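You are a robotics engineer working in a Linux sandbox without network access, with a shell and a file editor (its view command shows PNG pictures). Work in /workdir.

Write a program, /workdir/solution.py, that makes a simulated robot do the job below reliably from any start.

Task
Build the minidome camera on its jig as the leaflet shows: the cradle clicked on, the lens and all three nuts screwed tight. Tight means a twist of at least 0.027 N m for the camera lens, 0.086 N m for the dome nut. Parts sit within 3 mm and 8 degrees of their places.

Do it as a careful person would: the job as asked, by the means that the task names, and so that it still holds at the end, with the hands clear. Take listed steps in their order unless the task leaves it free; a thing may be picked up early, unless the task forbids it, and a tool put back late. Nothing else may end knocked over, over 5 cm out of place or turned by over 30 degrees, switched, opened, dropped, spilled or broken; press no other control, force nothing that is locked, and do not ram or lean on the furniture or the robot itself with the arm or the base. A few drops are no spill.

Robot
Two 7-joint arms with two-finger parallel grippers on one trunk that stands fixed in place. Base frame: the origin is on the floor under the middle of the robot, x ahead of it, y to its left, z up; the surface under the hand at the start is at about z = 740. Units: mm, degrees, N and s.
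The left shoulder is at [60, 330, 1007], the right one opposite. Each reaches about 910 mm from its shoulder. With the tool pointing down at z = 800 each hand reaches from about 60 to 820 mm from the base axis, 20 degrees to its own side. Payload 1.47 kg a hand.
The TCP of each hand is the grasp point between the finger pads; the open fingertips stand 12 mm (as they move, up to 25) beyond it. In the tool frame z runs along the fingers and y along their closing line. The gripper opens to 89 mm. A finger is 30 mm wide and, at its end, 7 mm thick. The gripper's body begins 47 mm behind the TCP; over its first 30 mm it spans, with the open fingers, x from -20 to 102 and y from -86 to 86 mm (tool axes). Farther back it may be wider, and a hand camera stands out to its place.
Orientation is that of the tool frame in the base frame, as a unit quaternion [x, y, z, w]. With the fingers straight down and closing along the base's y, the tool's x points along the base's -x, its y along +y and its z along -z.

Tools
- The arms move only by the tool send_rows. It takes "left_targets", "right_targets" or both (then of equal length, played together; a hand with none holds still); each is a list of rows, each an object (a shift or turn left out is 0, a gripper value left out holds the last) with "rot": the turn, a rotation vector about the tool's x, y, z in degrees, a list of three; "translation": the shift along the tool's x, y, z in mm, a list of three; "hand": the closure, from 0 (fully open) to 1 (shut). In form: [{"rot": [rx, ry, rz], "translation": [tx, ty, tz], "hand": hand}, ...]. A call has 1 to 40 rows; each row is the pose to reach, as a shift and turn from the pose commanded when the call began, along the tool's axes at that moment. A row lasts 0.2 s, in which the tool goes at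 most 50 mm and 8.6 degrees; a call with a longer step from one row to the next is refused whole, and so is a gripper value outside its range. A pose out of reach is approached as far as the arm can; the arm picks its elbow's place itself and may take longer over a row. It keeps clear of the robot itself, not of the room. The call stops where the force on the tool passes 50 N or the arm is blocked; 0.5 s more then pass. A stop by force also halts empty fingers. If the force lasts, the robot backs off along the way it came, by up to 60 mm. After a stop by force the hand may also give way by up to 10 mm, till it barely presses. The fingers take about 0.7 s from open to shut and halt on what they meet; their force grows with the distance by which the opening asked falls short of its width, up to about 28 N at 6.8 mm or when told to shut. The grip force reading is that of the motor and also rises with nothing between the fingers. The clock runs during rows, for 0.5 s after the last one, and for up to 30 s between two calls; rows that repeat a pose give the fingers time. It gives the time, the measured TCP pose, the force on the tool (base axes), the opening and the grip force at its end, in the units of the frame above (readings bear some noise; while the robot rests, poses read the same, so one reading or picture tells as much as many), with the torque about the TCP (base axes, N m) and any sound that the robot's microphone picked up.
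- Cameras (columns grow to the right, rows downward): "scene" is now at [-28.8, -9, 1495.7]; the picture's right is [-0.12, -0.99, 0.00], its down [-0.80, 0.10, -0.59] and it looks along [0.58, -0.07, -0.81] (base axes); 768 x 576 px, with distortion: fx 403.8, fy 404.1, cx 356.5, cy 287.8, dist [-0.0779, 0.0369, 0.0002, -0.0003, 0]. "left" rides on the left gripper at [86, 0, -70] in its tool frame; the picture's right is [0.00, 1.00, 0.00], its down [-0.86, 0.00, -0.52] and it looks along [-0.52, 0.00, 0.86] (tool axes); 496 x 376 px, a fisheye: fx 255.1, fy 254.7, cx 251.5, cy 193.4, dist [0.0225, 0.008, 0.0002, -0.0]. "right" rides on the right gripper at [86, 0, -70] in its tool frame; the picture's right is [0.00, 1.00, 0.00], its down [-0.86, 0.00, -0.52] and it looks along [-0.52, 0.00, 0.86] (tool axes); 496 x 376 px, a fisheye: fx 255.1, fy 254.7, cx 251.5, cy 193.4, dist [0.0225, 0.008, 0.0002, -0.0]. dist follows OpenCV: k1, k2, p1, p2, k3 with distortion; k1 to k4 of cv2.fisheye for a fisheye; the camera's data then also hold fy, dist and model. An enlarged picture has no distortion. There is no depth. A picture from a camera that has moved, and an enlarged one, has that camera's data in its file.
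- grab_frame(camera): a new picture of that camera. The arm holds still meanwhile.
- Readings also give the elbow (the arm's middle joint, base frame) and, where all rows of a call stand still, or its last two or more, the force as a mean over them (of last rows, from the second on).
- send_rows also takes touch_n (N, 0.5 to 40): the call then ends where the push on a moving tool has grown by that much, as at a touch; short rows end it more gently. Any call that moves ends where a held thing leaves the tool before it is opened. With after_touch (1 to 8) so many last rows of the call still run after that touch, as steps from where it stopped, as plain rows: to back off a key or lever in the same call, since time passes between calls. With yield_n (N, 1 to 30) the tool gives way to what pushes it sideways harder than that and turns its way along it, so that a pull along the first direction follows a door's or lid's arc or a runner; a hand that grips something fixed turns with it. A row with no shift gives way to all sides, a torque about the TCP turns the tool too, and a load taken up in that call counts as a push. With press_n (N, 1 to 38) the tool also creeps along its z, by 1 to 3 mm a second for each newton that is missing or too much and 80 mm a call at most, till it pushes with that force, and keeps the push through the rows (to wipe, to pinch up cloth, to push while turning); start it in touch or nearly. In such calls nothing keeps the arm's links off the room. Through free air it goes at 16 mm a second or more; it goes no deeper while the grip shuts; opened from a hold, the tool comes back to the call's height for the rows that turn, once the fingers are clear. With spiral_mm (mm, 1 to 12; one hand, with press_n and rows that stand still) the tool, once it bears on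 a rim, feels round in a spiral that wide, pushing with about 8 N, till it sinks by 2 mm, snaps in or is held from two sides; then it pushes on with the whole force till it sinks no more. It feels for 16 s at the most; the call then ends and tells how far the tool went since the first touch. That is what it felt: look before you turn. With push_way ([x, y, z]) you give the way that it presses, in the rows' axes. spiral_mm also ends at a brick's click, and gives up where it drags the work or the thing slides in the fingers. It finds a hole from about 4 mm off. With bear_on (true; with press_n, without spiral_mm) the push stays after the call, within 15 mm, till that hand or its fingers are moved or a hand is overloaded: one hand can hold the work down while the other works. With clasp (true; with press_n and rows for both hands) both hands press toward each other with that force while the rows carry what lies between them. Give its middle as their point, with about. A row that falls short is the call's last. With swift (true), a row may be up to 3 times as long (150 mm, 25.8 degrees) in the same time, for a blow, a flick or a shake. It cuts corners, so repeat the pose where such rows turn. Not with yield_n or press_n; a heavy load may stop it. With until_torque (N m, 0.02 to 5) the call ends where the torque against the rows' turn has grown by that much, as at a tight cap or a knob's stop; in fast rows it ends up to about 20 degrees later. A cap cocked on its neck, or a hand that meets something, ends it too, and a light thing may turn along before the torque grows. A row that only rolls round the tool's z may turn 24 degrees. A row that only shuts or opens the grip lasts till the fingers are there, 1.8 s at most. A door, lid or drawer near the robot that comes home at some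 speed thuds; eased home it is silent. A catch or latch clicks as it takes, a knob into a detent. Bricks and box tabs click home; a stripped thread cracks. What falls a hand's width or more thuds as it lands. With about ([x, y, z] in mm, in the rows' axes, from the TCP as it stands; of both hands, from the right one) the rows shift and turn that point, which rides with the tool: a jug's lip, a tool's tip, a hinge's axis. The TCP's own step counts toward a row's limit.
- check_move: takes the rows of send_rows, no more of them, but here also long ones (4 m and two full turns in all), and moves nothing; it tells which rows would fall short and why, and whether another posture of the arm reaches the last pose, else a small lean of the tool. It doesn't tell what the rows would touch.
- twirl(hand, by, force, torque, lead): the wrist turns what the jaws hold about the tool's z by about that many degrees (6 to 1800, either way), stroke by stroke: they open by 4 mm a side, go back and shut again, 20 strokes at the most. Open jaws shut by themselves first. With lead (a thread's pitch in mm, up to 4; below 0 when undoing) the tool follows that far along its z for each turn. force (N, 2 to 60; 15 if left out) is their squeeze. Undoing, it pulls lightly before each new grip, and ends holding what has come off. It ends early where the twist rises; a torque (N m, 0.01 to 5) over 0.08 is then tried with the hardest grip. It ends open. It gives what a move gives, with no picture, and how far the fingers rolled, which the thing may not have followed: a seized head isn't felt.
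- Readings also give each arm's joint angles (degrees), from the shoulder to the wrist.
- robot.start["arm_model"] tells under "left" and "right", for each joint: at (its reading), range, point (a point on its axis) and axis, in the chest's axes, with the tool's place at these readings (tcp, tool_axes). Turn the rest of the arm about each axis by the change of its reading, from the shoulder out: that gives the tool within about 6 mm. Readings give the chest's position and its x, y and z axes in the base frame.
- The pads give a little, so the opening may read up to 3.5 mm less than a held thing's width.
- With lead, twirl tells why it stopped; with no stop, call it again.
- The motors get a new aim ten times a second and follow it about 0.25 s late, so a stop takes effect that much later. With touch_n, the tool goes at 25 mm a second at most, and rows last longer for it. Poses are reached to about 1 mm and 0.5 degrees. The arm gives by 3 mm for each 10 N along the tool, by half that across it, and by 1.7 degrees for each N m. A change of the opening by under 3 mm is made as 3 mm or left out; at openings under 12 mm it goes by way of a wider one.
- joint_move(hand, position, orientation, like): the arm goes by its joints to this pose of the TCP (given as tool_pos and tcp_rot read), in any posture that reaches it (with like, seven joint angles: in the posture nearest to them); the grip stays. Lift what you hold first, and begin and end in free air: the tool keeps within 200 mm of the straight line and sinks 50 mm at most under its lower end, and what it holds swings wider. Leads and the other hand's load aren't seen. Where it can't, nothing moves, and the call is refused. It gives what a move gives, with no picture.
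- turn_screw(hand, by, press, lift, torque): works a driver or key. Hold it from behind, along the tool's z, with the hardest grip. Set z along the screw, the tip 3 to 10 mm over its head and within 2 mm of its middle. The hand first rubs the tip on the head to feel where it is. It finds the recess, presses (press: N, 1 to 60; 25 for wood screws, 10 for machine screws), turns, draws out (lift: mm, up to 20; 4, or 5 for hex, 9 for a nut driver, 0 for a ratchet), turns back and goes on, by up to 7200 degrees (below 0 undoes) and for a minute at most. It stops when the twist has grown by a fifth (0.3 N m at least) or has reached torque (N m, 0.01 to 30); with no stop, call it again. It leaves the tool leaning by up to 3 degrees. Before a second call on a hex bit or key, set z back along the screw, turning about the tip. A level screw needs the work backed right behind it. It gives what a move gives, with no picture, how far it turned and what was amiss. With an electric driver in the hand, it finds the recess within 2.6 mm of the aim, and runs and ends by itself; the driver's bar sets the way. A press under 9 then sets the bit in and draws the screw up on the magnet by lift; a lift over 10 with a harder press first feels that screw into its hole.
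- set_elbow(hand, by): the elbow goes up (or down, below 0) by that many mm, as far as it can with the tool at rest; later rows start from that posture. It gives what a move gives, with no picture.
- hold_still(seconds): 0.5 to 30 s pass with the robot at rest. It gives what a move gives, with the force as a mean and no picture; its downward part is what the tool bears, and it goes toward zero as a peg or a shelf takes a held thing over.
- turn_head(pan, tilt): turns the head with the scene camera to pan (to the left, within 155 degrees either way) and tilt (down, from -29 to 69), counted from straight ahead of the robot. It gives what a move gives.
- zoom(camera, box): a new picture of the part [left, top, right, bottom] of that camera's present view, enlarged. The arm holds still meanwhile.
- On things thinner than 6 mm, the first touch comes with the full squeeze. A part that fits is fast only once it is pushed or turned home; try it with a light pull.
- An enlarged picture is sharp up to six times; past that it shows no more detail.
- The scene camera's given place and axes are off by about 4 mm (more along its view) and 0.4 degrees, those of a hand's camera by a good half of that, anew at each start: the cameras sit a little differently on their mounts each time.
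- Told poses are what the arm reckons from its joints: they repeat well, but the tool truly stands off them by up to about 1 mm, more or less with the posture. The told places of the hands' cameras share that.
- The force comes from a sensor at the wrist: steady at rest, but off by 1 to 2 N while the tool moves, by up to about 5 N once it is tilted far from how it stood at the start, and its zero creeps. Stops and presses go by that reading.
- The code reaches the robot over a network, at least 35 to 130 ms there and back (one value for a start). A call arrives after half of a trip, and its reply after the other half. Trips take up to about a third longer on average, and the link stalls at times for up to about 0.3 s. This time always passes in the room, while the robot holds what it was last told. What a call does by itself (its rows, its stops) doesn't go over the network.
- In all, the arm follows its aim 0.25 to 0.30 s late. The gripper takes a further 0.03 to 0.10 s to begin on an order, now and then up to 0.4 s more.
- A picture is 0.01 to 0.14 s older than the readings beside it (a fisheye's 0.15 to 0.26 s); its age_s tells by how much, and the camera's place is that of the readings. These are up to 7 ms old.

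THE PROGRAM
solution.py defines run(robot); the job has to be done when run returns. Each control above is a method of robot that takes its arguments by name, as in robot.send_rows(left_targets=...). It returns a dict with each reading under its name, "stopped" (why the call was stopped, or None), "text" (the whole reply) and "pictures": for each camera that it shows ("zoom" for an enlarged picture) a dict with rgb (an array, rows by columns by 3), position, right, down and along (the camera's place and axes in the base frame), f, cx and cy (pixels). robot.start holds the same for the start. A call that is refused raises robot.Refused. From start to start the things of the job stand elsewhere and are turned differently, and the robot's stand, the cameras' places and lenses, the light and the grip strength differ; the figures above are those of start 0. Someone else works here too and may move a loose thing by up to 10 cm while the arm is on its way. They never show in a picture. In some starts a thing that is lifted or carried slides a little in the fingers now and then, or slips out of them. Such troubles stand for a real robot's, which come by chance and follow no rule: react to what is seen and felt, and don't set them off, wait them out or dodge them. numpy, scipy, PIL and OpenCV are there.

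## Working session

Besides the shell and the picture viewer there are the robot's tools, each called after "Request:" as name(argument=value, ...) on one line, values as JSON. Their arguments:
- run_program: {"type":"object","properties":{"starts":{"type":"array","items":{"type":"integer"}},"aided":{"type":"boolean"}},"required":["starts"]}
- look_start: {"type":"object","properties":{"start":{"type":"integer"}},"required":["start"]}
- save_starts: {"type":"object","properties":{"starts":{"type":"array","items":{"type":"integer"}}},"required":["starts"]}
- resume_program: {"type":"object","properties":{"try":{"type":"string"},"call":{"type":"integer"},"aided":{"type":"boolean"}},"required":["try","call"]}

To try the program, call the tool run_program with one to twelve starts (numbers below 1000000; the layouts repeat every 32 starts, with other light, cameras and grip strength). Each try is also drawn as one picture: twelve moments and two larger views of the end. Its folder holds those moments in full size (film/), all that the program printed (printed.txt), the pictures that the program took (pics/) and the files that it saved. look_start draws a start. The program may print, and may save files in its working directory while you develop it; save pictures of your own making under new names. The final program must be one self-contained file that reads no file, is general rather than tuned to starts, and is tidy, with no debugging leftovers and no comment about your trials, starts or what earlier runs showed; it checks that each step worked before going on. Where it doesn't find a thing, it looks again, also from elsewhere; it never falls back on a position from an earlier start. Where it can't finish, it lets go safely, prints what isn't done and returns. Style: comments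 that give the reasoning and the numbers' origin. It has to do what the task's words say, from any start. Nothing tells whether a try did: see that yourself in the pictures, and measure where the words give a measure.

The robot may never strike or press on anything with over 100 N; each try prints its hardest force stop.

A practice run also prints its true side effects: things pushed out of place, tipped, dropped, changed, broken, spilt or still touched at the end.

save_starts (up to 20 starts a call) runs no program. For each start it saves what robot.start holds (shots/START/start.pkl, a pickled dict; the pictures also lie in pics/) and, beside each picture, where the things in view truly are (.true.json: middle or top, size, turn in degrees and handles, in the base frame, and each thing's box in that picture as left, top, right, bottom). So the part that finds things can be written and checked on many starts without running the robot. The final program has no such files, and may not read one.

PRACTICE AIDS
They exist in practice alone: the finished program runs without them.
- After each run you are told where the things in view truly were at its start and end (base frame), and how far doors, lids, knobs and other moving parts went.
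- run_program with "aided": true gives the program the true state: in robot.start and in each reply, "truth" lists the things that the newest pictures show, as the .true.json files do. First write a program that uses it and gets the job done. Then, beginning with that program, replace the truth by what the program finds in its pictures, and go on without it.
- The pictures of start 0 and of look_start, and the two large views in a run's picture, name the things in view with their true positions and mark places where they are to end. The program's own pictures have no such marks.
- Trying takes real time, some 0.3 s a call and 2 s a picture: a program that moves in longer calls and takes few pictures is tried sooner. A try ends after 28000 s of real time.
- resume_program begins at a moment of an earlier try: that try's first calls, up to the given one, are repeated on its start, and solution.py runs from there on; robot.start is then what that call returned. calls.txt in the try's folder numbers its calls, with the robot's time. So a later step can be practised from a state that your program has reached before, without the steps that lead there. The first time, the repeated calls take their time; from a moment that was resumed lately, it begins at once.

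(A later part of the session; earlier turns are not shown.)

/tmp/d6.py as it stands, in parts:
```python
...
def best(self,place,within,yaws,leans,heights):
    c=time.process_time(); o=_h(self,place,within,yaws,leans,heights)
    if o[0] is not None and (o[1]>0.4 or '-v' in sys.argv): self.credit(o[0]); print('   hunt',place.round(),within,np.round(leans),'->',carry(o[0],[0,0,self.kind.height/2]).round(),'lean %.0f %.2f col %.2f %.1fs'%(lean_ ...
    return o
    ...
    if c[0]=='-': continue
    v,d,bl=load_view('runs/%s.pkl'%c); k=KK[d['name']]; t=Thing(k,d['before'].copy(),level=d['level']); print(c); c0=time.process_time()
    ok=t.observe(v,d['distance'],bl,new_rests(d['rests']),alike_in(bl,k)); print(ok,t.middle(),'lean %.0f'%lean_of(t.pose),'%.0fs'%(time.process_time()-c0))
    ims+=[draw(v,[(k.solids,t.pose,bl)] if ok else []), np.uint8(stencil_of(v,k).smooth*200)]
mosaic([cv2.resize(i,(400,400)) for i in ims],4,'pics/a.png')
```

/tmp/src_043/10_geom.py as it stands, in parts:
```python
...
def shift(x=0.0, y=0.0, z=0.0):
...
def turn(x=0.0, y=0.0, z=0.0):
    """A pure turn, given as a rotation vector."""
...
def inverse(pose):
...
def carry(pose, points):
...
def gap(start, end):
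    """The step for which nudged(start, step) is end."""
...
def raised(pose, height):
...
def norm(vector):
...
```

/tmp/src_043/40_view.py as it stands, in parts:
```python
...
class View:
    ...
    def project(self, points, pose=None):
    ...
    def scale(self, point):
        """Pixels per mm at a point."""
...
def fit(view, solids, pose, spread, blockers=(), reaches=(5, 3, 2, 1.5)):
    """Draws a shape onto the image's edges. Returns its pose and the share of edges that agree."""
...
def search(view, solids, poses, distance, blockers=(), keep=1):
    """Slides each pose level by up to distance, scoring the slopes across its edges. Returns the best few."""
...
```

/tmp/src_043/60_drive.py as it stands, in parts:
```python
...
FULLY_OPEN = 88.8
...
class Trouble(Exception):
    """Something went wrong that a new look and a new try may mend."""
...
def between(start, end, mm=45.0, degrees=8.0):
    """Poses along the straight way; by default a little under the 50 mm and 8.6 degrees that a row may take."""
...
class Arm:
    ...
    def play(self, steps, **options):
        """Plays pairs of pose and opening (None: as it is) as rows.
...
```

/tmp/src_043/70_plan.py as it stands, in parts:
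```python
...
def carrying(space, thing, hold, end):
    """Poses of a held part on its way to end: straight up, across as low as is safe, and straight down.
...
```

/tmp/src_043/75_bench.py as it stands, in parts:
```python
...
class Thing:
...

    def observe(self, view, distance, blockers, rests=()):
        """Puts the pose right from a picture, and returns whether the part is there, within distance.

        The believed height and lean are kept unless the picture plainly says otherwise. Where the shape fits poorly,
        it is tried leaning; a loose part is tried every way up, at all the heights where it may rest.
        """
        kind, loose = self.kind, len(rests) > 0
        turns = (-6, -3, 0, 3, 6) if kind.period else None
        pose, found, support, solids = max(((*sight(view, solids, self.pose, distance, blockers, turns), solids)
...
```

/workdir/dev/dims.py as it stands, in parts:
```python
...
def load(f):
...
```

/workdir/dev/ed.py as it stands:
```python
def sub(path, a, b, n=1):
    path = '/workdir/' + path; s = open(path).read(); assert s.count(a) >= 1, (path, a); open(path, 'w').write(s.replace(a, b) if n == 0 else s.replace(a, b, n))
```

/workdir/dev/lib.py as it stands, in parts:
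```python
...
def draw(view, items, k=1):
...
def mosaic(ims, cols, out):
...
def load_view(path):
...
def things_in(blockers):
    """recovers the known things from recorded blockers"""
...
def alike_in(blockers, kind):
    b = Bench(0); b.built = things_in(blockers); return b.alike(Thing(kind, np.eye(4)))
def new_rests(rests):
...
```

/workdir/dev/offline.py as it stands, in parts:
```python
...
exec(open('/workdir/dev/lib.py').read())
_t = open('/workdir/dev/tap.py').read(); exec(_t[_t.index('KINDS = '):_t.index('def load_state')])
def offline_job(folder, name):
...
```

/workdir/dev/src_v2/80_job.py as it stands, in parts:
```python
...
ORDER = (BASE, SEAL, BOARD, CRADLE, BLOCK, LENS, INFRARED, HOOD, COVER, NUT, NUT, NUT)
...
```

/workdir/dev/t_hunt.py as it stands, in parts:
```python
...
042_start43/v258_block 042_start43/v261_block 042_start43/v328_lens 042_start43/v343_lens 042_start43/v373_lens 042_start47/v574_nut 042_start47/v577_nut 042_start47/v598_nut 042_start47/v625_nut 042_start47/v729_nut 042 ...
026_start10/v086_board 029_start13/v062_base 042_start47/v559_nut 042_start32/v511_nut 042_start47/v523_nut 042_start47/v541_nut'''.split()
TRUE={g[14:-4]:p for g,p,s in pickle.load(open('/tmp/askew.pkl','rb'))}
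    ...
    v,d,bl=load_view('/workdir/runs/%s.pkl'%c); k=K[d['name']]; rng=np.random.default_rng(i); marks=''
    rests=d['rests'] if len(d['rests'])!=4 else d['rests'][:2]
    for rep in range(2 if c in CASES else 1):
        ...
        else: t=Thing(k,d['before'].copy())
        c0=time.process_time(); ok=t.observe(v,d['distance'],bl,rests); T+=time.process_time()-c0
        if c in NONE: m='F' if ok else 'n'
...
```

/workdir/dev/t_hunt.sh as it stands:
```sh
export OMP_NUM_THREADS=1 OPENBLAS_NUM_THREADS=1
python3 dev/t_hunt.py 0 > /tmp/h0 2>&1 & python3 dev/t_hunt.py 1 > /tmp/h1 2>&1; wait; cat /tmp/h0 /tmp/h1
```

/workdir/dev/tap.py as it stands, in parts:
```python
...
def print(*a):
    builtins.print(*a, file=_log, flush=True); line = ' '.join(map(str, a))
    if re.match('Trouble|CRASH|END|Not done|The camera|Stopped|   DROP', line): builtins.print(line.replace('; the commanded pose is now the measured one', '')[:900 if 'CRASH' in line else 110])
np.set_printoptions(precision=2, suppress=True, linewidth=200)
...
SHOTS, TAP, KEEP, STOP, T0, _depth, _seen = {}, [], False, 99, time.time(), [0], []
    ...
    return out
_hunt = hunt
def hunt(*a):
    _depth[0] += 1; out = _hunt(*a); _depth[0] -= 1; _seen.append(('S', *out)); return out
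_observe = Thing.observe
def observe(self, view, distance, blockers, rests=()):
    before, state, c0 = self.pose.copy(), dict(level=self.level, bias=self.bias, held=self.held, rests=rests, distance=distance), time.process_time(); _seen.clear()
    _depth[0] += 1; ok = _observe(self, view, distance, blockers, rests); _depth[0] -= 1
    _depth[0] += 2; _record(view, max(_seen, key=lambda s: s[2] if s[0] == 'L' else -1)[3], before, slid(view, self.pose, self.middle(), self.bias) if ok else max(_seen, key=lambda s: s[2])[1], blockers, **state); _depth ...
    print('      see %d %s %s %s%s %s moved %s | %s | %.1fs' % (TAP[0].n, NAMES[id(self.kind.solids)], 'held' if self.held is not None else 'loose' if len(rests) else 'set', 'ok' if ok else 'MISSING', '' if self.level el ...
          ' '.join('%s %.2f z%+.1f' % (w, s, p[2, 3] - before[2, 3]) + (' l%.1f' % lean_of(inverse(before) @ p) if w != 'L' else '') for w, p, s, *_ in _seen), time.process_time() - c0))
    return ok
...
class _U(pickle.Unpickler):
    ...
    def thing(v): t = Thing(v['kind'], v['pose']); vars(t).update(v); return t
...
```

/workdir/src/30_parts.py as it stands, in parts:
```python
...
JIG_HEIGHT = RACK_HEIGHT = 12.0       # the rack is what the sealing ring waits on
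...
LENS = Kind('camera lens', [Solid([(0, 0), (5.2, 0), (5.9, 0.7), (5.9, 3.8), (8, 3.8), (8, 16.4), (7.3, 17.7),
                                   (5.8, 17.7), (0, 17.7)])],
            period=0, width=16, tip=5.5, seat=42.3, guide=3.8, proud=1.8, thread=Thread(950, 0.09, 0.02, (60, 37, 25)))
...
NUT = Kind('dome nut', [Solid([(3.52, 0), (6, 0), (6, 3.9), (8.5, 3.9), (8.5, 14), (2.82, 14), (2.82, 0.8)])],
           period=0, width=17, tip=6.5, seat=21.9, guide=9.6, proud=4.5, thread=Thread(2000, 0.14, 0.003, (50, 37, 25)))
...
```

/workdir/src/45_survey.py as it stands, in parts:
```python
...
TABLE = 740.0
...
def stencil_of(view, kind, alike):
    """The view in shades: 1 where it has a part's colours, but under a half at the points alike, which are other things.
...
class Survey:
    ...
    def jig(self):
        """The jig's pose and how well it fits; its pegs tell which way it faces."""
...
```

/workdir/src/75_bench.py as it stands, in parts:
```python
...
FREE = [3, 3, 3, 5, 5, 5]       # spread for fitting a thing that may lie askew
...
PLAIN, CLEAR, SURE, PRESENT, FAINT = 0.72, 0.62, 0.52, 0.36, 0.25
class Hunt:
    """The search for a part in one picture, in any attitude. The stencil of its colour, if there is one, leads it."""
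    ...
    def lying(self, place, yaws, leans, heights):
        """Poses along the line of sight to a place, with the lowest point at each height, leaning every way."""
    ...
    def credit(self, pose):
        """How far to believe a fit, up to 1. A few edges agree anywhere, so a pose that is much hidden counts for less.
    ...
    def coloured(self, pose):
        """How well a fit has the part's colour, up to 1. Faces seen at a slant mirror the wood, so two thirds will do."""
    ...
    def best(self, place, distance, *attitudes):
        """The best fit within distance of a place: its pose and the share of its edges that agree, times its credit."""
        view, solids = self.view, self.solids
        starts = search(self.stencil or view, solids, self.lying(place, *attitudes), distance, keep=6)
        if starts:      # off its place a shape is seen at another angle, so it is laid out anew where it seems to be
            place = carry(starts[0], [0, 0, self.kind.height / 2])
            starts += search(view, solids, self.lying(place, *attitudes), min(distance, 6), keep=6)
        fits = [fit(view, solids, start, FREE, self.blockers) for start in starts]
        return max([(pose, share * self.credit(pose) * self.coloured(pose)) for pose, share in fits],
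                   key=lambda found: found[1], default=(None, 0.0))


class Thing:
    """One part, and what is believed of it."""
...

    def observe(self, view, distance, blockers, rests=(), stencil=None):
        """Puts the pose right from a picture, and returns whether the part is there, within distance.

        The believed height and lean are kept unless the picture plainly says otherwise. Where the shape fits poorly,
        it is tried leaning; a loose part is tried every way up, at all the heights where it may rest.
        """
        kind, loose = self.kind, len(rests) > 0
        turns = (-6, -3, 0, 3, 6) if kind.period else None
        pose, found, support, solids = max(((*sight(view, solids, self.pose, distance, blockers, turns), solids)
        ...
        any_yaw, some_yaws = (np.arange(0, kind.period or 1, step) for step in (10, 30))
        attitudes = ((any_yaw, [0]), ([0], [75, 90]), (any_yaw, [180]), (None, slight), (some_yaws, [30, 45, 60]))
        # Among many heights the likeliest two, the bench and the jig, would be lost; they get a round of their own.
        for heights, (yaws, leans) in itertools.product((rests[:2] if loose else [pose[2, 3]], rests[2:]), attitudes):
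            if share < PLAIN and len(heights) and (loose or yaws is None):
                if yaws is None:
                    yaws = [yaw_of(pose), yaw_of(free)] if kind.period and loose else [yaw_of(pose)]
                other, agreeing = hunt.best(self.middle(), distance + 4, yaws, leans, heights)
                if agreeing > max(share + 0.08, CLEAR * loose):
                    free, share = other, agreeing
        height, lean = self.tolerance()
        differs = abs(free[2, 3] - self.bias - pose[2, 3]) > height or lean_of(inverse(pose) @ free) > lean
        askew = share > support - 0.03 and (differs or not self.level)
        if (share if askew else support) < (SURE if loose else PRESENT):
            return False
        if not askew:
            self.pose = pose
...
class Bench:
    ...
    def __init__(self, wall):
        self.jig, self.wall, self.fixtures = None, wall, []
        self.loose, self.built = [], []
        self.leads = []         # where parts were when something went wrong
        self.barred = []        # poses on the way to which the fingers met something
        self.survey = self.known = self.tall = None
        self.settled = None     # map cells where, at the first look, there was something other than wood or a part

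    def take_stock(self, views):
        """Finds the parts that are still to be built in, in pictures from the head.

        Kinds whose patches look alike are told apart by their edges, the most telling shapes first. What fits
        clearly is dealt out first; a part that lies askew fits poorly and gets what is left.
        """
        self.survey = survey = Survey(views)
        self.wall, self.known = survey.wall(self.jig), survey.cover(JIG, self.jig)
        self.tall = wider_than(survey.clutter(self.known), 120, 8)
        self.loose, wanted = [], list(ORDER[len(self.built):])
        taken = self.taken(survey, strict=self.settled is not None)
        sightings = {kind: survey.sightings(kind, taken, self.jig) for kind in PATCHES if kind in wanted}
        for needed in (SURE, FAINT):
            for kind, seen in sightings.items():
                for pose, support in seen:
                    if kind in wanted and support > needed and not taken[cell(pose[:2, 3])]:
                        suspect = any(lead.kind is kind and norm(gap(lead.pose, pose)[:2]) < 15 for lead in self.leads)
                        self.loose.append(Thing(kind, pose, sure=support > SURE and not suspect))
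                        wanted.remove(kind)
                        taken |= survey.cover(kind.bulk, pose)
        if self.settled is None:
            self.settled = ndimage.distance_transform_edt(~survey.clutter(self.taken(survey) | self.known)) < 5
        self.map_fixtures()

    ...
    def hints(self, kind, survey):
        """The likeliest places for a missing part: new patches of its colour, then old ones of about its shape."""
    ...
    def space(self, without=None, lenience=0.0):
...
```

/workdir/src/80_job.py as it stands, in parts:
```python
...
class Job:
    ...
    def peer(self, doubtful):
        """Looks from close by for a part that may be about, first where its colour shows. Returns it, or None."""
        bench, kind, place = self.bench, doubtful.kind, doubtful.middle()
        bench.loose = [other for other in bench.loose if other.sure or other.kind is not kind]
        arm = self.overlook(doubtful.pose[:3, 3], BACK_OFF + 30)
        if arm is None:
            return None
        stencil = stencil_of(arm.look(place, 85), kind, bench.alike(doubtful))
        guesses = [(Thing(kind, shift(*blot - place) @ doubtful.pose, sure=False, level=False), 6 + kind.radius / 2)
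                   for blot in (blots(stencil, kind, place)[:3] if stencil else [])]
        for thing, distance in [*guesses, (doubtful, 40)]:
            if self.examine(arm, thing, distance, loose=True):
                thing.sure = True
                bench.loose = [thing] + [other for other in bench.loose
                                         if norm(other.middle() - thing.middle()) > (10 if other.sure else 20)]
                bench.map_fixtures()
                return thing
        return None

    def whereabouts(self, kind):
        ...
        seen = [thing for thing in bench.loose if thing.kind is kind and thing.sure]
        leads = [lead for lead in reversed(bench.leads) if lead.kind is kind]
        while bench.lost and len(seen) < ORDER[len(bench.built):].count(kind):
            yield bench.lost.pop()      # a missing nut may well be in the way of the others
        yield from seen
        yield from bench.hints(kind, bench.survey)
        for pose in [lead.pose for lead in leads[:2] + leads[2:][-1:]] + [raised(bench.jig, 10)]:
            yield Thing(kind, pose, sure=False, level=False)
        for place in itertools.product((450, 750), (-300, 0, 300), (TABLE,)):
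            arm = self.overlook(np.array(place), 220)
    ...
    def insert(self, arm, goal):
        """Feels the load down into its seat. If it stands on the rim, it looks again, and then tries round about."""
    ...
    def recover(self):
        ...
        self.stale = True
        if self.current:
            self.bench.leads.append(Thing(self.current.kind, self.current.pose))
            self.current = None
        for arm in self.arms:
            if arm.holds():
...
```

```bash
cd /workdir; cat > /tmp/e3.py <<'E'
import sys; sys.path.insert(0,'dev')
from ed import sub
sub('src/80_job.py','''        leads = [lead for lead in reversed(bench.leads) if lead.kind is kind]
        while bench.lost and len(seen) < ORDER[len(bench.built):].count(kind):
            yield bench.lost.pop()      # a missing nut may well be in the way of the others
        yield from seen
        yield from bench.hints(kind, bench.survey)
        for pose in [lead.pose for lead in leads[:2] + leads[2:][-1:]] + [raised(bench.jig, 10)]:
            yield Thing(kind, pose, sure=False, level=False)
''','''        if kind in bench.leads and len(seen) < ORDER[len(bench.built):].count(kind):
            yield Thing(kind, bench.leads[kind], sure=False, level=False)      # a lost nut may be in the others' way
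        yield from seen
        yield from bench.hints(kind, bench.survey)
        yield Thing(kind, bench.jig, sure=False, level=False)
''')
sub('src/80_job.py','doubtful.pose, sure=False, level=False), 6','doubtful.pose, False, doubtful.level), 6')
sub('src/80_job.py','''        if self.current:
            self.bench.leads.append(Thing(self.current.kind, self.current.pose))
            self.current = None
''','''        thing, self.current = self.current, None
        if thing:
            fall = 0 if thing.held is None else max(thing.pose[2, 3] - TABLE - JIG_HEIGHT, 0)
            self.bench.leads[thing.kind] = raised(thing.pose, -fall)
''')
sub('src/75_bench.py',"self.leads = []         # where parts were when something went wrong","self.leads = {}         # for a kind of part, where one was when something last went wrong")
sub('src/75_bench.py',"suspect = any(lead.kind is kind and norm(gap(lead.pose, pose)[:2]) < 15 for lead in self.leads)","suspect = kind in self.leads and norm(gap(self.leads[kind], pose)[:2]) < 15")
sub('dev/tap.py','''_hunt = hunt
def hunt(*a):
    _depth[0] += 1; out = _hunt(*a); _depth[0] -= 1; _seen.append(('S', *out)); return out
''','''_hunt = Hunt.best
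def best(*a):
    _depth[0] += 1; out = _hunt(*a); _depth[0] -= 1
    if out[0] is not None: _seen.append(('S', *out))
    return out
Hunt.best = best
_blots = blots
def blots(stencil, kind, near):
    out = _blots(stencil, kind, near); print('      blots %d' % TAP[0].n, np.round(out).tolist())
    cv2.imwrite('b%03d.jpg' % TAP[0].n, np.hstack([stencil.rgb[::-1, ::-1, ::-1], np.uint8(stencil.smooth * 250)[::-1, ::-1]])); return out
''')
sub('dev/tap.py','def observe(self, view, distance, blockers, rests=()):','def observe(self, view, distance, blockers, rests=(), stencil=None):')
sub('dev/tap.py','_observe(self, view, distance, blockers, rests)','_observe(self, view, distance, blockers, rests, stencil)')
sub('dev/tap.py','dict(level=self.level,','dict(sure=self.sure, level=self.level,')
s=open('dev/t_hunt.py').read()
s=s.replace("rests=d['rests'] if len(d['rests'])!=4 else d['rests'][:2]","rests=new_rests(d['rests']); st=stencil_of(v,k,alike_in(bl,k))")
s=s.replace("c0=time.process_time(); ok=t.observe(v,d['distance'],bl,rests)","t.sure=d['distance']<20; c0=time.process_time(); ok=t.observe(v,d['distance'],bl,rests,st)")
s=s.replace("042_start47/v541_nut'''","042_start47/v541_nut 043_start43/v374_ir 043_start43/v420_ir 043_start41/v397_lens 043_start41/v376_lens'''")
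s=s.replace("NONE='","TRUE['043_start43/v374_ir']=TRUE['043_start43/v420_ir']=pickle.load(open('/tmp/ir.pkl','rb')); TRUE['043_start41/v397_lens']=TRUE['043_start41/v376_lens']=pickle.load(open('/tmp/lens.pkl','rb'))\nNONE='043_start32/v587_nut 043_start41/v379_lens ")
open('dev/t_hunt.py','w').write(s)
s=open('/tmp/d6.py').read()
s=s.replace("self.credit(o[0]); print","print").replace("self.last","self.coloured(o[0])").replace("ok=t.observe(v,d['distance'],bl,new_rests(d['rests']),alike_in(bl,k));","st=stencil_of(v,k,alike_in(bl,k)); t.sure=d.get('sure',d['distance']<20); ok=t.observe(v,d['distance'],bl,new_rests(d['rests']),st); pickle.dump(t.pose,open('/tmp/%s.pkl'%d['name'],'wb')) if ok and '-s' in sys.argv else 0;").replace("np.uint8(stencil_of(v,k).smooth*200)","np.uint8(st.smooth*200) if st else v.rgb")
s=s.replace("print(c); c0","print(c); t.pose[2,3]=min(t.pose[2,3],752) if '-l' in sys.argv else t.pose[2,3]; c0")
open('/tmp/d6.py','w').write(s)
E
python3 /tmp/e3.py; export OMP_NUM_THREADS=1; python3 /tmp/d6.py -l -s 043_start41/v376_lens 043_start41/v421_lens 043_start41/v397_lens 043_start43/v374_ir
```

```text
043_start41/v376_lens
   hunt [651. -69. 761.] 44 [0] -> [658. -91. 760.] lean 6 0.52 col 1.00 0.4s
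   hunt [651. -69. 761.] 44 [180] -> [659. -95. 756.] lean 162 0.55 col 1.00 0.4s
   hunt [651. -69. 761.] 44 [11. 24. 24.] -> [645. -35. 814.] lean 13 0.41 col 0.69 1.6s
True [657.6  -90.16 761.38] lean 7 13s
043_start41/v421_lens
   hunt [651. -69. 761.] 44 [0] -> [658. -92. 757.] lean 11 0.48 col 1.00 0.7s
   hunt [651. -69. 761.] 44 [180] -> [658. -88. 760.] lean 178 0.47 col 1.00 0.7s
   hunt [651. -69. 761.] 44 [11. 24. 24.] -> [663. -88. 767.] lean 31 0.56 col 1.00 1.1s
   hunt [651. -69. 761.] 44 [30 45 60] -> [663. -88. 765.] lean 48 0.54 col 1.00 1.8s
   hunt [651. -69. 761.] 44 [0] -> [666. -87. 778.] lean 7 0.54 col 1.00 0.8s
   hunt [651. -69. 761.] 44 [75 90] -> [671. -35. 805.] lean 74 0.46 col 0.89 2.4s
   hunt [651. -69. 761.] 44 [180] -> [670. -83. 796.] lean 177 0.48 col 1.00 0.8s
   hunt [651. -69. 761.] 44 [11. 24. 24.] -> [663. -89. 775.] lean 20 0.46 col 1.00 1.5s
   hunt [651. -69. 761.] 44 [30 45 60] -> [667. -84. 791.] lean 22 0.40 col 1.00 2.9s
False [650.71 -69.4  760.85] lean 0 14s
043_start41/v397_lens
   hunt [651. -69. 761.] 44 [0] -> [663. -88. 749.] lean 4 0.44 col 1.00 0.3s
   hunt [651. -69. 761.] 44 [75 90] -> [662. -91. 768.] lean 69 0.57 col 1.00 1.2s
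   hunt [651. -69. 761.] 44 [0] -> [665. -99. 794.] lean 5 0.43 col 1.00 0.7s
False [650.71 -69.4  760.85] lean 0 12s
043_start43/v374_ir
   hunt [646. -40. 756.] 44 [75 90] -> [625. -36. 776.] lean 90 0.44 col 0.89 6.1s
   hunt [646. -40. 756.] 44 [30 45 60] -> [621. -34. 786.] lean 45 0.95 col 1.00 8.2s
True [621.45 -33.65 785.78] lean 45 25s
```

```bash
cd /workdir; cat > /tmp/w2.py <<'E'
__file__='/workdir/dev/lib.py'
exec(open('dev/lib.py').read())
ims=[]
best=None
for c in ('376','394','397','421'):
    v,d,bl=load_view('runs/043_start41/v%s_lens.pkl'%c)
    res=[]
    for h in range(230,320,10):
        p=shift(659.3,-90,760)@turn(z=h+180)@turn(y=90)@shift(z=-8.85)
        res.append(fit(v,LENS.solids,p,[1,1,1,2,2,2],bl,reaches=(3,2,1.5)))
    p,s=max(res,key=lambda r:r[1]); print(c,carry(p,[0,0,8.85]),p[:3,2],s,v.scale(p[:3,3]),v.grain)
    u,w=v.project(carry(p,[0,0,8.85]))[0].astype(int); k=4; r=50
    g=copy.copy(v); g.rgb=np.uint8(255*(v.rgb/255.)**.55)
    for items in ([],[(LENS.solids,p,bl)]):
        im=cv2.copyMakeBorder(draw(g,items,k),*[r*k]*4,0); ims.append(im[w*k:(w+2*r)*k,u*k:(u+2*r)*k])
mosaic(ims,4,'pics/a.png')
E
python3 /tmp/w2.py
```

```text
376 [658.59 -90.63 760.83] [0.15 0.99 0.01] 0.7582417582417582 3.0076347668346726 0.7908151149749756
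394 [659.19 -90.28 762.86] [ 0.18  0.98 -0.01] 0.6666666666666666 4.255309017669141 0.8685210943222046
397 [658.82 -90.55 761.34] [ 0.16  0.99 -0.01] 0.6176470588235294 3.366537519777283 0.8506145477294922
421 [658.98 -90.15 762.21] [ 0.13  0.99 -0.09] 0.4787234042553192 3.180991045136938 0.8645537495613098
```

View /workdir/pics/a.png

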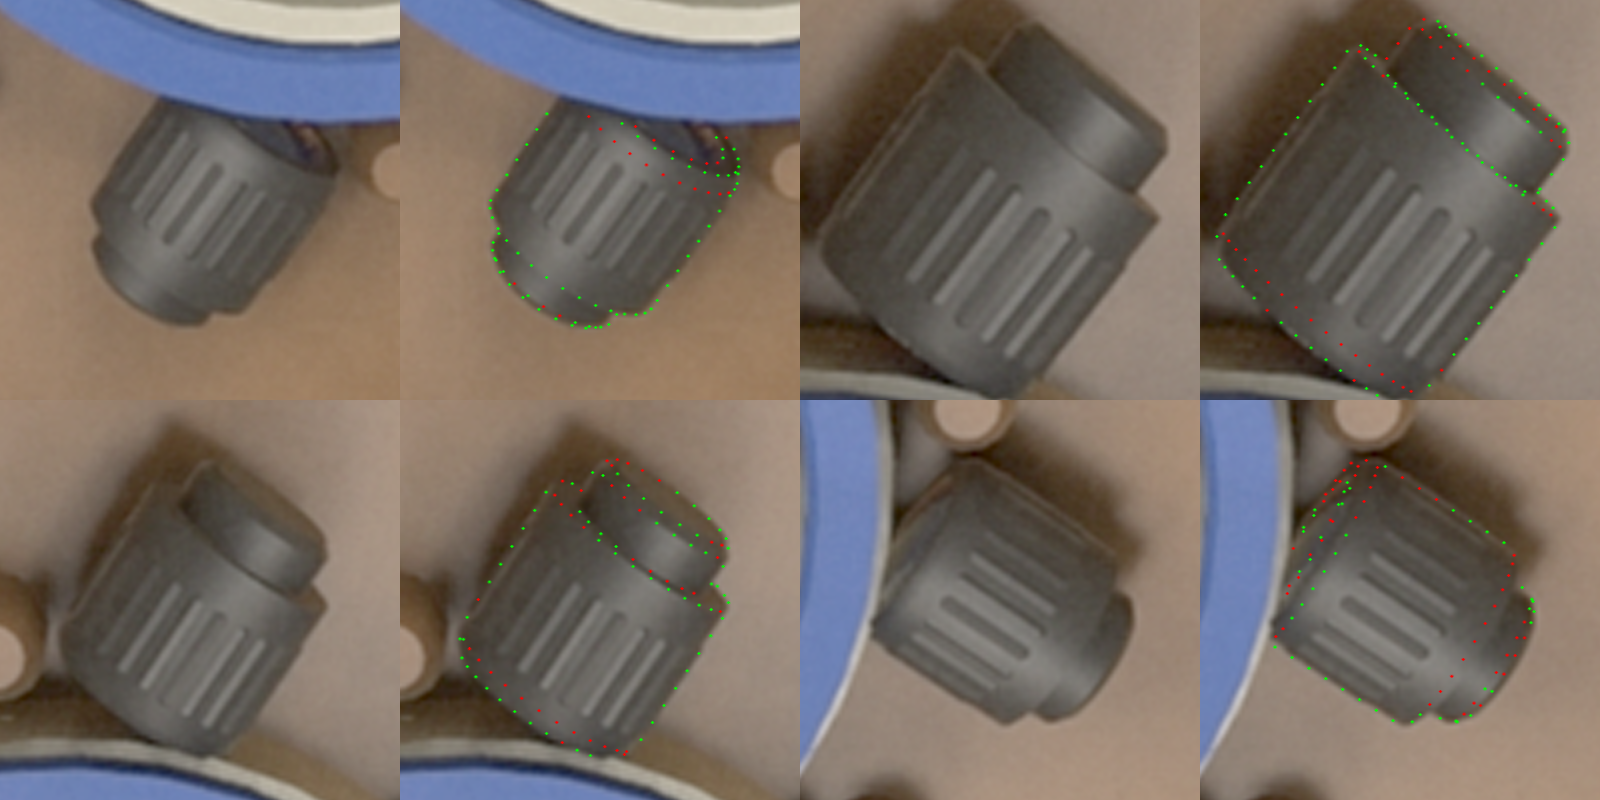

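```bash
cd /workdir; cat > /tmp/w3.py <<'E'
__file__='/workdir/dev/lib.py'
exec(open('dev/lib.py').read())
for c in ('376','394','397','421'):
    v,d,bl=load_view('runs/043_start41/v%s_lens.pkl'%c); st=stencil_of(v,LENS,alike_in(bl,LENS)); h=Hunt(v,LENS,LENS.solids,bl,st)
    b=min(blots(st,LENS,np.array([651,-69,761.])),key=lambda p:norm(p-[659,-90,761])); print(c,b)
    for leans in ([0],[75,90],[180],[11,24],[30,45,60]):
        P=h.lying(b,[0],leans,[740,752]); 
        for name,src,bb in (('st',st,()),('im',v,()),('imb',v,bl)):
            S=search(src,LENS.solids,P,8,bb,keep=6); out=[]
            for sp,re in ((FREE,(5,3,2,1.5)),([3,3,1,0,0,5],(5,3,2,1.5)),([3,3,1,0,0,5],(3,2,1.5))):
                F=[fit(v,LENS.solids,s,sp,bl,re) for s in S]; p,s=max([(p,s*h.credit(p)*h.coloured(p)) for p,s in F],key=lambda f:f[1]); out.append('%.2f %s %s'%(s,p[:3,2].round(1),carry(p,[0,0,8.85])[2].round()))
            print('  ',leans,name,' | '.join(out))
E
OMP_NUM_THREADS=1 python3 /tmp/w3.py
```

```text
376 [652.53 -46.72 761.  ]
   [0] st 0.00 [ 0.1 -0.1  1. ] 758.0 | 0.00 [0. 0. 1.] 761.0 | 0.00 [0. 0. 1.] 761.0
   [0] im 0.03 [ 0.1 -0.   1. ] 760.0 | 0.00 [0. 0. 1.] 761.0 | 0.00 [0. 0. 1.] 761.0Traceback (most recent call last):
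  File "/tmp/w3.py", line 11, in <module>
    F=[fit(v,LENS.solids,s,sp,bl,re) for s in S]; p,s=max([(p,s*h.credit(p)*h.coloured(p)) for p,s in F],key=lambda f:f[1]); out.append('%.2f %s %s'%(s,p[:3,2].round(1),carry(p,[0,0,8.85])[2].round()))
                                                      ~~~^^^^^^^^^^^^^^^^^^^^^^^^^^^^^^^^^^^^^^^^^^^^^^^^^^^^^^^^^^^^^^^^^^
ValueError: max() iterable argument is empty
```

```bash
cd /workdir; cat > /tmp/w4.py <<'E'
__file__='/workdir/dev/lib.py'
exec(open('dev/lib.py').read())
ims=[]
for c in ('376','394','397','421'):
    v,d,bl=load_view('runs/043_start41/v%s_lens.pkl'%c); st=stencil_of(v,LENS,alike_in(bl,LENS)); print([(t.kind.name,t.pose[:3,3]) for t in things_in(bl)]); print(blots(st,LENS,np.array([651,-69,761.])))
    ims.append(cv2.resize(np.uint8(st.smooth*250),(400,400)))
mosaic(ims,4,'pics/a.png')
E
OMP_NUM_THREADS=1 python3 /tmp/w4.py
```

```text
[('dome base', array([647.47, -39.43, 752.  ])), ('sealing ring', array([647.83, -40.59, 764.  ])), ('camera board', array([647.76, -38.93, 764.  ])), ('sensor cradle', array([646.07, -38.34, 766.  ])), ('sensor block', array([646.35, -38.3 , 778.2 ]))]
[array([652.53, -46.72, 761.  ]), array([636.35, -43.31, 761.  ]), array([645.77, -22.56, 761.  ]), array([599.25, -40.13, 761.  ])]
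[('dome nut', array([770.83, -74.02, 740.  ])), ('dome base', array([647.47, -39.43, 752.  ])), ('sealing ring', array([647.83, -40.59, 764.  ])), ('camera board', array([647.76, -38.93, 764.  ])), ('sensor cradle', array([646.07, -38.34, 766.  ])), ('sensor block', array([646.35, -38.3 , 778.2 ]))]
[array([659.9 , -88.11, 761.  ]), array([655.37, -37.54, 761.  ])]
[('dome base', array([647.47, -39.43, 752.  ])), ('sealing ring', array([647.83, -40.59, 764.  ])), ('camera board', array([647.76, -38.93, 764.  ])), ('sensor cradle', array([646.07, -38.34, 766.  ])), ('sensor block', array([646.35, -38.3 , 778.2 ]))]
[array([650.61, -41.5 , 761.  ])]
[('dome base', array([647.47, -39.43, 752.  ])), ('sealing ring', array([647.83, -40.59, 764.  ])), ('camera board', array([647.76, -38.93, 764.  ])), ('sensor cradle', array([646.07, -38.34, 766.  ])), ('sensor block', array([646.35, -38.3 , 778.2 ]))]
[array([658.94, -38.73, 761.  ])]
```

View /workdir/pics/a.png

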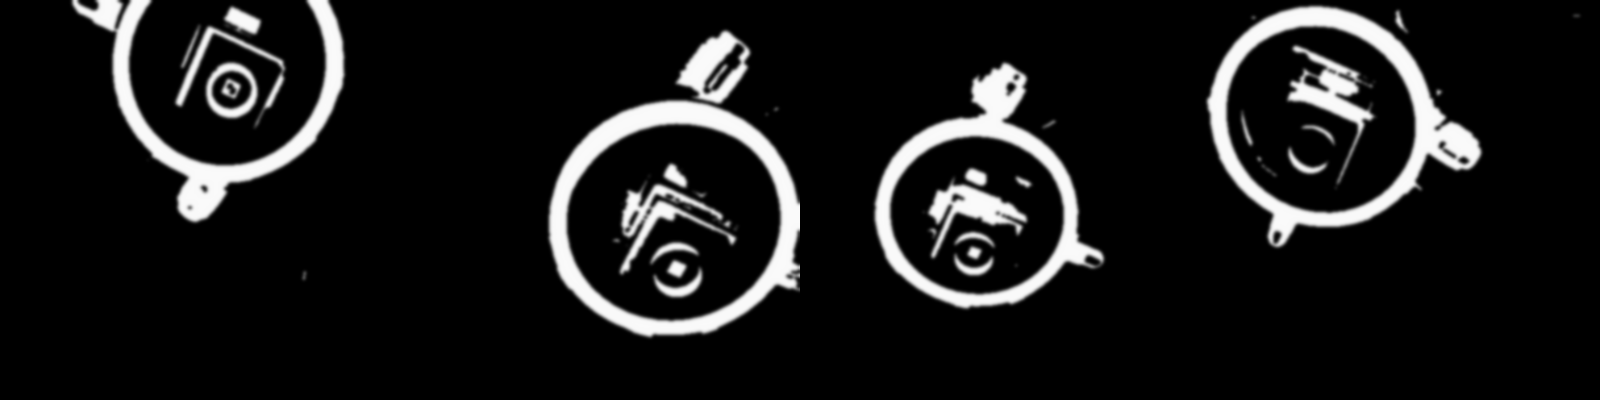

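```bash
cd /workdir; sed -i 's/b.built = things_in(blockers); return b.alike(Thing(kind, np.eye(4)))/b.built = things_in(blockers); return b.alike(Thing(kind, b.built[-1].pose if b.built else np.eye(4)))/' dev/lib.py; OMP_NUM_THREADS=1 python3 /tmp/w3.py
```

```text
376 [658.9  -91.31 761.  ]
   [0] st 0.53 [-0.2 -0.   1. ] 759.0 | 0.46 [0. 0. 1.] 750.0 | 0.47 [0. 0. 1.] 750.0
   [0] im 0.52 [ 0.1 -0.   1. ] 749.0 | 0.46 [0. 0. 1.] 750.0 | 0.47 [0. 0. 1.] 750.0
   [0] imb 0.48 [-0.2  0.   1. ] 753.0 | 0.53 [0. 0. 1.] 759.0 | 0.53 [0. 0. 1.] 760.0
   [75, 90] st 0.57 [0.1 0.9 0.3] 762.0 | 0.57 [0.2 1.  0.3] 751.0 | 0.58 [ 0.9 -0.2  0.3] 747.0
   [75, 90] im 0.25 [ 0.1 -1.   0.2] 751.0 | 0.35 [ 1.  -0.1  0.3] 745.0 | 0.45 [ 1.  -0.1  0.3] 748.0
   [75, 90] imb 0.76 [0.2 1.  0. ] 761.0 | 0.74 [0.2 1.  0. ] 760.0 | 0.73 [0.2 1.  0. ] 760.0
   [180] st 0.51 [ 0.2 -0.1 -1. ] 757.0 | 0.43 [ 0. -0. -1.] 750.0 | 0.43 [ 0. -0. -1.] 748.0
   [180] im 0.53 [-0. -0. -1.] 758.0 | 0.46 [ 0.  0. -1.] 748.0 | 0.45 [ 0. -0. -1.] 748.0
   [180] imb 0.52 [ 0.   0.2 -1. ] 758.0 | 0.44 [ 0. -0. -1.] 760.0 | 0.44 [ 0. -0. -1.] 748.0
   [11, 24] st 0.56 [-0.2  0.1  1. ] 768.0 | 0.53 [-0.2 -0.   1. ] 763.0 | 0.50 [-0.4 -0.   0.9] 763.0
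   [11, 24] im 0.53 [-0.2  0.4  0.9] 764.0 | 0.52 [-0.2 -0.   1. ] 753.0 | 0.49 [-0.2 -0.   1. ] 762.0
   [11, 24] imb 0.53 [-0.2 -0.1  1. ] 763.0 | 0.52 [-0.2 -0.   1. ] 754.0 | 0.51 [-0.3  0.3  0.9] 762.0
   [30, 45, 60] st 0.52 [-0.3 -0.1  0.9] 761.0 | 0.51 [-0.5  0.1  0.9] 751.0 | 0.52 [-0.5  0.1  0.9] 750.0
   [30, 45, 60] im 0.54 [-0.   0.8  0.7] 762.0 | 0.51 [-0.   0.7  0.7] 764.0 | 0.52 [-0.   0.7  0.7] 763.0
   [30, 45, 60] imb 0.54 [-0.   0.8  0.7] 762.0 | 0.51 [-0.   0.7  0.7] 764.0 | 0.52 [-0.   0.7  0.7] 763.0
394 [662.27 -89.26 761.  ]
   [0] st 0.41 [ 0.1 -0.1  1. ] 753.0 | 0.40 [0. 0. 1.] 760.0 | 0.39 [0. 0. 1.] 761.0
   [0] im 0.44 [-0.1  0.1  1. ] 757.0 | 0.41 [0. 0. 1.] 761.0 | 0.42 [0. 0. 1.] 761.0
   [0] imb 0.44 [-0.1  0.1  1. ] 757.0 | 0.41 [0. 0. 1.] 761.0 | 0.42 [0. 0. 1.] 761.0
   [75, 90] st 0.63 [-1.   0.2  0.2] 748.0 | 0.68 [-1.   0.1  0.3] 747.0 | 0.65 [-1.   0.1  0.3] 748.0
   [75, 90] im 0.36 [-0.2 -1.  -0.1] 771.0 | 0.33 [-0.2 -1.   0. ] 762.0 | 0.38 [-0.2 -1.   0. ] 759.0
   [75, 90] imb 0.47 [-1.   0.2  0.2] 758.0 | 0.41 [-0.9  0.2  0.3] 758.0 | 0.39 [-0.9  0.2  0.3] 761.0
   [180] st 0.41 [-0.  -0.1 -1. ] 750.0 | 0.35 [ 0. -0. -1.] 750.0 | 0.36 [ 0.  0. -1.] 748.0
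   [180] im 0.47 [-0.  0. -1.] 768.0 | 0.42 [ 0. -0. -1.] 764.0 | 0.41 [ 0. -0. -1.] 762.0
   [180] imb 0.47 [-0.  0. -1.] 768.0 | 0.42 [ 0. -0. -1.] 764.0 | 0.41 [ 0. -0. -1.] 762.0
   [11, 24] st 0.48 [0.3 0.4 0.9] 766.0 | 0.55 [0.2 0.3 0.9] 766.0 | 0.45 [0.2 0.3 0.9] 762.0
   [11, 24] im 0.50 [0.3 0.4 0.9] 766.0 | 0.54 [0.2 0.3 0.9] 767.0 | 0.48 [0.3 0.3 0.9] 762.0
   [11, 24] imb 0.50 [0.3 0.4 0.9] 766.0 | 0.54 [0.2 0.3 0.9] 767.0 | 0.48 [0.3 0.3 0.9] 762.0
   [30, 45, 60] st 0.49 [0.3 0.4 0.9] 764.0 | 0.50 [0.3 0.4 0.9] 764.0 | 0.45 [ 0.1 -0.5  0.9] 762.0
   [30, 45, 60] im 0.43 [-0.9  0.   0.5] 760.0 | 0.36 [-0.9  0.   0.5] 762.0 | 0.41 [-0.9  0.2  0.5] 750.0
   [30, 45, 60] imb 0.43 [-0.9  0.   0.5] 760.0 | 0.37 [-0.7  0.1  0.7] 750.0 | 0.41 [-0.9  0.2  0.5] 750.0
397 [659.61 -88.78 761.  ]
   [0] st 0.49 [-0.1  0.2  1. ] 760.0 | 0.48 [0. 0. 1.] 761.0 | 0.43 [0. 0. 1.] 749.0
   [0] im 0.53 [0.  0.2 1. ] 765.0 | 0.44 [0. 0. 1.] 761.0 | 0.44 [0. 0. 1.] 761.0
   [0] imb 0.53 [0.  0.2 1. ] 765.0 | 0.44 [0. 0. 1.] 761.0 | 0.44 [0. 0. 1.] 761.0
   [75, 90] st 0.58 [-0.9  0.1  0.3] 758.0 | 0.55 [-1.   0.2  0.3] 748.0 | 0.57 [-1.   0.   0.3] 761.0
   [75, 90] im 0.59 [-1.   0.2  0.3] 759.0 | 0.53 [-1.   0.2  0.3] 760.0 | 0.55 [-1.   0.2  0.3] 760.0
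   [75, 90] imb 0.56 [ 1.  -0.2 -0.1] 766.0 | 0.55 [1. 0. 0.] 747.0 | 0.57 [1. 0. 0.] 747.0
   [180] st 0.47 [ 0.1  0.  -1. ] 752.0 | 0.42 [ 0. -0. -1.] 750.0 | 0.41 [ 0. -0. -1.] 749.0
   [180] im 0.42 [ 0.  -0.1 -1. ] 761.0 | 0.41 [ 0. -0. -1.] 761.0 | 0.42 [ 0.  0. -1.] 761.0
   [180] imb 0.50 [ 0.  -0.1 -1. ] 749.0 | 0.41 [ 0. -0. -1.] 761.0 | 0.42 [ 0.  0. -1.] 761.0
   [11, 24] st 0.58 [0.2 0.4 0.9] 772.0 | 0.47 [0.1 0.1 1. ] 763.0 | 0.47 [0.2 0.3 0.9] 762.0
   [11, 24] im 0.50 [0.2 0.2 1. ] 764.0 | 0.49 [-0.4 -0.   0.9] 750.0 | 0.49 [0.1 0.1 1. ] 762.0
   [11, 24] imb 0.50 [0.2 0.2 1. ] 764.0 | 0.47 [0.2 0.1 1. ] 762.0 | 0.49 [0.1 0.1 1. ] 762.0
   [30, 45, 60] st 0.53 [0.2 0.9 0.4] 763.0 | 0.43 [-0.  -0.7  0.7] 751.0 | 0.44 [-0.  -0.7  0.7] 749.0
   [30, 45, 60] im 0.35 [-0.2  0.9  0.5] 764.0 | 0.30 [-0.3  0.8  0.5] 749.0 | 0.27 [-0.3  0.8  0.5] 761.0
   [30, 45, 60] imb 0.22 [-0.2  0.9  0.4] 747.0 | 0.21 [-0.2  0.8  0.5] 761.0 | 0.22 [-0.2  0.8  0.5] 761.0
421 [658.73 -90.65 761.  ]
   [0] st 0.47 [ 0.2 -0.2  1. ] 758.0 | 0.48 [0. 0. 1.] 747.0 | 0.47 [0. 0. 1.] 748.0
   [0] im 0.50 [ 0.1 -0.1  1. ] 756.0 | 0.46 [0. 0. 1.] 747.0 | 0.46 [0. 0. 1.] 748.0
   [0] imb 0.50 [ 0.1 -0.1  1. ] 756.0 | 0.46 [0. 0. 1.] 747.0 | 0.46 [0. 0. 1.] 748.0
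   [75, 90] st 0.54 [0.2 1.  0.1] 764.0 | 0.51 [0.2 1.  0. ] 752.0 | 0.52 [0.1 1.  0. ] 750.0
   [75, 90] im 0.54 [-1.   0.1  0.3] 768.0 | 0.49 [-1.   0.1  0.3] 759.0 | 0.51 [-1.   0.1  0.3] 760.0
   [75, 90] imb 0.48 [-1.   0.2  0.3] 758.0 | 0.49 [-1.   0.1  0.3] 759.0 | 0.51 [-1.   0.1  0.3] 760.0
   [180] st 0.46 [ 0.1  0.3 -1. ] 763.0 | 0.39 [ 0.  0. -1.] 749.0 | 0.36 [ 0.  0. -1.] 749.0
   [180] im 0.43 [ 0.  -0.1 -1. ] 764.0 | 0.42 [ 0.  0. -1.] 761.0 | 0.41 [ 0.  0. -1.] 761.0
   [180] imb 0.43 [ 0.  -0.1 -1. ] 764.0 | 0.42 [ 0.  0. -1.] 761.0 | 0.41 [ 0.  0. -1.] 761.0
   [11, 24] st 0.53 [ 0.2 -0.2  1. ] 770.0 | 0.49 [ 0.1 -0.2  1. ] 751.0 | 0.49 [0.3 0.3 0.9] 763.0
   [11, 24] im 0.55 [ 0.2 -0.2  1. ] 770.0 | 0.48 [ 0.1 -0.1  1. ] 762.0 | 0.48 [ 0.1 -0.1  1. ] 762.0
   [11, 24] imb 0.55 [ 0.2 -0.2  1. ] 770.0 | 0.48 [ 0.1 -0.1  1. ] 762.0 | 0.48 [ 0.1 -0.1  1. ] 762.0
   [30, 45, 60] st 0.50 [ 0.2 -0.4  0.9] 751.0 | 0.47 [0.2 0.8 0.5] 750.0 | 0.45 [0.3 0.8 0.5] 750.0
   [30, 45, 60] im 0.56 [-0.8  0.2  0.5] 771.0 | 0.52 [-0.7  0.1  0.7] 764.0 | 0.50 [-0.8  0.2  0.5] 748.0
   [30, 45, 60] imb 0.56 [-0.8  0.2  0.5] 771.0 | 0.52 [-0.7  0.1  0.7] 764.0 | 0.49 [-0.7  0.2  0.7] 762.0
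```

```bash
cd /workdir; cat > /tmp/e4.py <<'E'
import sys; sys.path.insert(0,'dev')
from ed import sub
sub('src/75_bench.py',"min(distance, 6), keep=6)","min(distance, 6), self.blockers, keep=6)")
sub('src/75_bench.py',"if agreeing > max(share + 0.08, CLEAR * loose):","if agreeing > max(share + 0.06, (SURE if stencil else CLEAR) * loose):")
E
python3 /tmp/e4.py; python3 - <<'E'
__file__='/workdir/dev/lib.py'
exec(open('dev/lib.py').read())
pickle.dump(shift(658.8,-90.4,760)@turn(z=81)@turn(y=90)@shift(z=-8.85),open('/tmp/lens.pkl','wb'))
E
time sh dev/t_hunt.sh
```

```text
Still running in the background as job /tmp/bash_jobs.1000/71a07399c1be (pid 9238).
```

```bash
cd /workdir; cat > dev/tail_near.py <<'E'
KEEP = True
NOSCREW = True
# practice only: lets the load go near the work, as a slip would
import random
DROP, _dropped, SEED, DROPPED, STEP_LIMIT = 0.8, {}, 1, ORDER[1:], 560
_bring = Job.bring
def bring(self, arm, end):
    thing = arm.load; n = _dropped.get(thing.kind.name, 0)
    if not _dropped: random.seed(int(TAP[0].start['right_tool_pos'][0] * 10) + SEED); _dropped['x'] = 1
    if n < (3 if thing.kind is NUT else 1) and thing.kind in DROPPED and norm(end[:2, 3] - self.bench.jig[:2, 3]) < 70:
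        _dropped[thing.kind.name] = n + 1
        if random.random() < DROP:
            way = carrying(self.bench.space(thing), thing, inverse(thing.held), end)
            fine = [p for a, b in zip(way, way[1:]) for p in between(a, b, mm=8)]
            at = random.choice([p for p in fine if norm(p[:2, 3] - self.bench.jig[:2, 3]) < 72 and norm(p[:2, 3] - end[:2, 3]) > 3] or fine[-1:])
            k = int(np.argmin([norm(gap(p, at)[:3]) for p in way]))
            poses = [p @ inverse(thing.held) for p in [*way[:k + 1], at]]
            print('   DROP', thing.kind.name, 'at', (at[:3, 3] - self.bench.jig[:3, 3]).round())
            try: arm.play([(p, None) for p in poses] + [(poses[-1], min(thing.kind.width + 5, FULLY_OPEN))] * 4 + [(poses[-1], 0)])
            finally: thing.pose = arm.tool @ thing.held
            raise Trouble('dropped on purpose')
    return _bring(self, arm, end)
Job.bring = bring
_persist2 = Job.persist
def persist(self, step, *details):
    global LIMIT
    LIMIT = time.time() - T0 + STEP_LIMIT
    return _persist2(self, step, *details)
Job.persist = persist
E
sed -i "s/    if re.match('Trouble|CRASH|END|Not done|The camera|Stopped|   DROP', line):/    if re.match('Trouble|CRASH|END|Not done|The camera|Stopped|   DROP', line) and not re.search('left the tool|on purpose' if 'DROP' in globals() else 'XXX', line):/" dev/tap.py
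```

```text
(no output)
```

```bash
cat /tmp/h0 /tmp/h1; ps aux | grep t_hunt | head; nproc
```

```text
042_start32/v584_nut 16 2 W+
{'+': 47, '-': 0, 'W': 1, 'n': 7, 'F': 0} 489s
agent     9245  0.0  0.1   5260  4196 ?        S    12:19   0:00 sh dev/t_hunt.sh
agent     9527  0.0  0.0   4320  2636 ?        S    12:36   0:00 grep t_hunt
2
```

```bash
cd /workdir; export OMP_NUM_THREADS=1; timeout 500 python3 -m cProfile -o /tmp/prof /tmp/d6.py 042_start32/v179_cradle 042_start43/v258_block | tail -22; python3 -c "
import pstats; pstats.Stats('/tmp/prof').sort_stats('cumtime').print_stats(22)" | tail -28 | cut -c1-150; cat /tmp/h0
```

```text
042_start32/v179_cradle
   hunt [515.  -4. 750.] 44 [75 90] -> [513.  -3. 755.] lean 74 0.69 col 1.00 2.3s
   hunt [515.  -4. 750.] 44 [30 45 60] -> [512.  -3. 760.] lean 67 0.83 col 1.00 7.9s
True [512.16  -2.72 759.62] lean 67 15s
042_start43/v258_block
   hunt [513. 116. 750.] 44 [75 90] -> [510. 110. 752.] lean 90 0.74 col 1.00 2.9s
True [510.31 109.59 752.13] lean 90 5s
   Ordered by: cumulative time
   List reduced from 2644 to 22 due to restriction <22>

   ncalls  tottime  percall  cumtime  percall filename:lineno(function)
    538/1    0.006    0.000   20.829   20.829 {built-in method builtins.exec}
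        1    0.001    0.001   20.829   20.829 /tmp/d6.py:1(<module>)
        2    0.000    0.000   19.890    9.945 /workdir/dev/../src/75_bench.py:89(observe)
        7    0.000    0.000   19.187    2.741 /tmp/d6.py:5(best)
        7    0.008    0.001   19.170    2.739 /workdir/dev/../src/75_bench.py:46(best)
       16    3.863    0.241   13.725    0.858 /workdir/dev/../src/40_view.py:147(search)
     2106    0.087    0.000   13.366    0.006 /workdir/dev/../src/40_view.py:64(__init__)
     2106    0.114    0.000   12.085    0.006 /workdir/dev/../src/20_solid.py:129(visible_edges)
     4865    0.773    0.000    6.828    0.001 /workdir/dev/../src/20_solid.py:50(edges)
     2197    1.431    0.001    5.377    0.002 /workdir/dev/../src/20_solid.py:113(in_sight)
       92    0.007    0.000    4.173    0.045 /workdir/dev/../src/40_view.py:134(fit)
    16350    0.924    0.000    2.694    0.000 /workdir/dev/../src/20_solid.py:32(_round_trip)
    27332    1.276    0.000    2.304    0.000 /workdir/dev/../src/20_solid.py:18(contains)
   179464    2.006    0.000    2.006    0.000 {method 'reduce' of 'numpy.ufunc' objects}
       88    0.001    0.000    1.473    0.017 /workdir/dev/../src/75_bench.py:27(credit)
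      264    0.001    0.000    1.122    0.004 /workdir/dev/../src/75_bench.py:34(<genexpr>)
    21448    1.035    0.000    1.035    0.000 {method 'nonzero' of 'numpy.ndarray' objects}
```

```bash
cd /workdir; for i in $(seq 1 50); do [ -s /tmp/h0 ] && break; sleep 10; done; cat /tmp/h0; which py-spy
```

```text
037_start1/v282_block 16 4 WW
042_start32/v117_board 40 5 --
042_start32/v179_cradle 40 2 WW
043_start41/v397_lens 40 6 WW
037_start1/v1193_hood 40 12 F
029_start13/v434_hood 40 12 F
{'+': 40, '-': 2, 'W': 6, 'n': 5, 'F': 2} 1306s
which: no py-spy in (/usr/local/sbin:/usr/local/bin:/usr/sbin:/usr/bin:/sbin:/bin)
```

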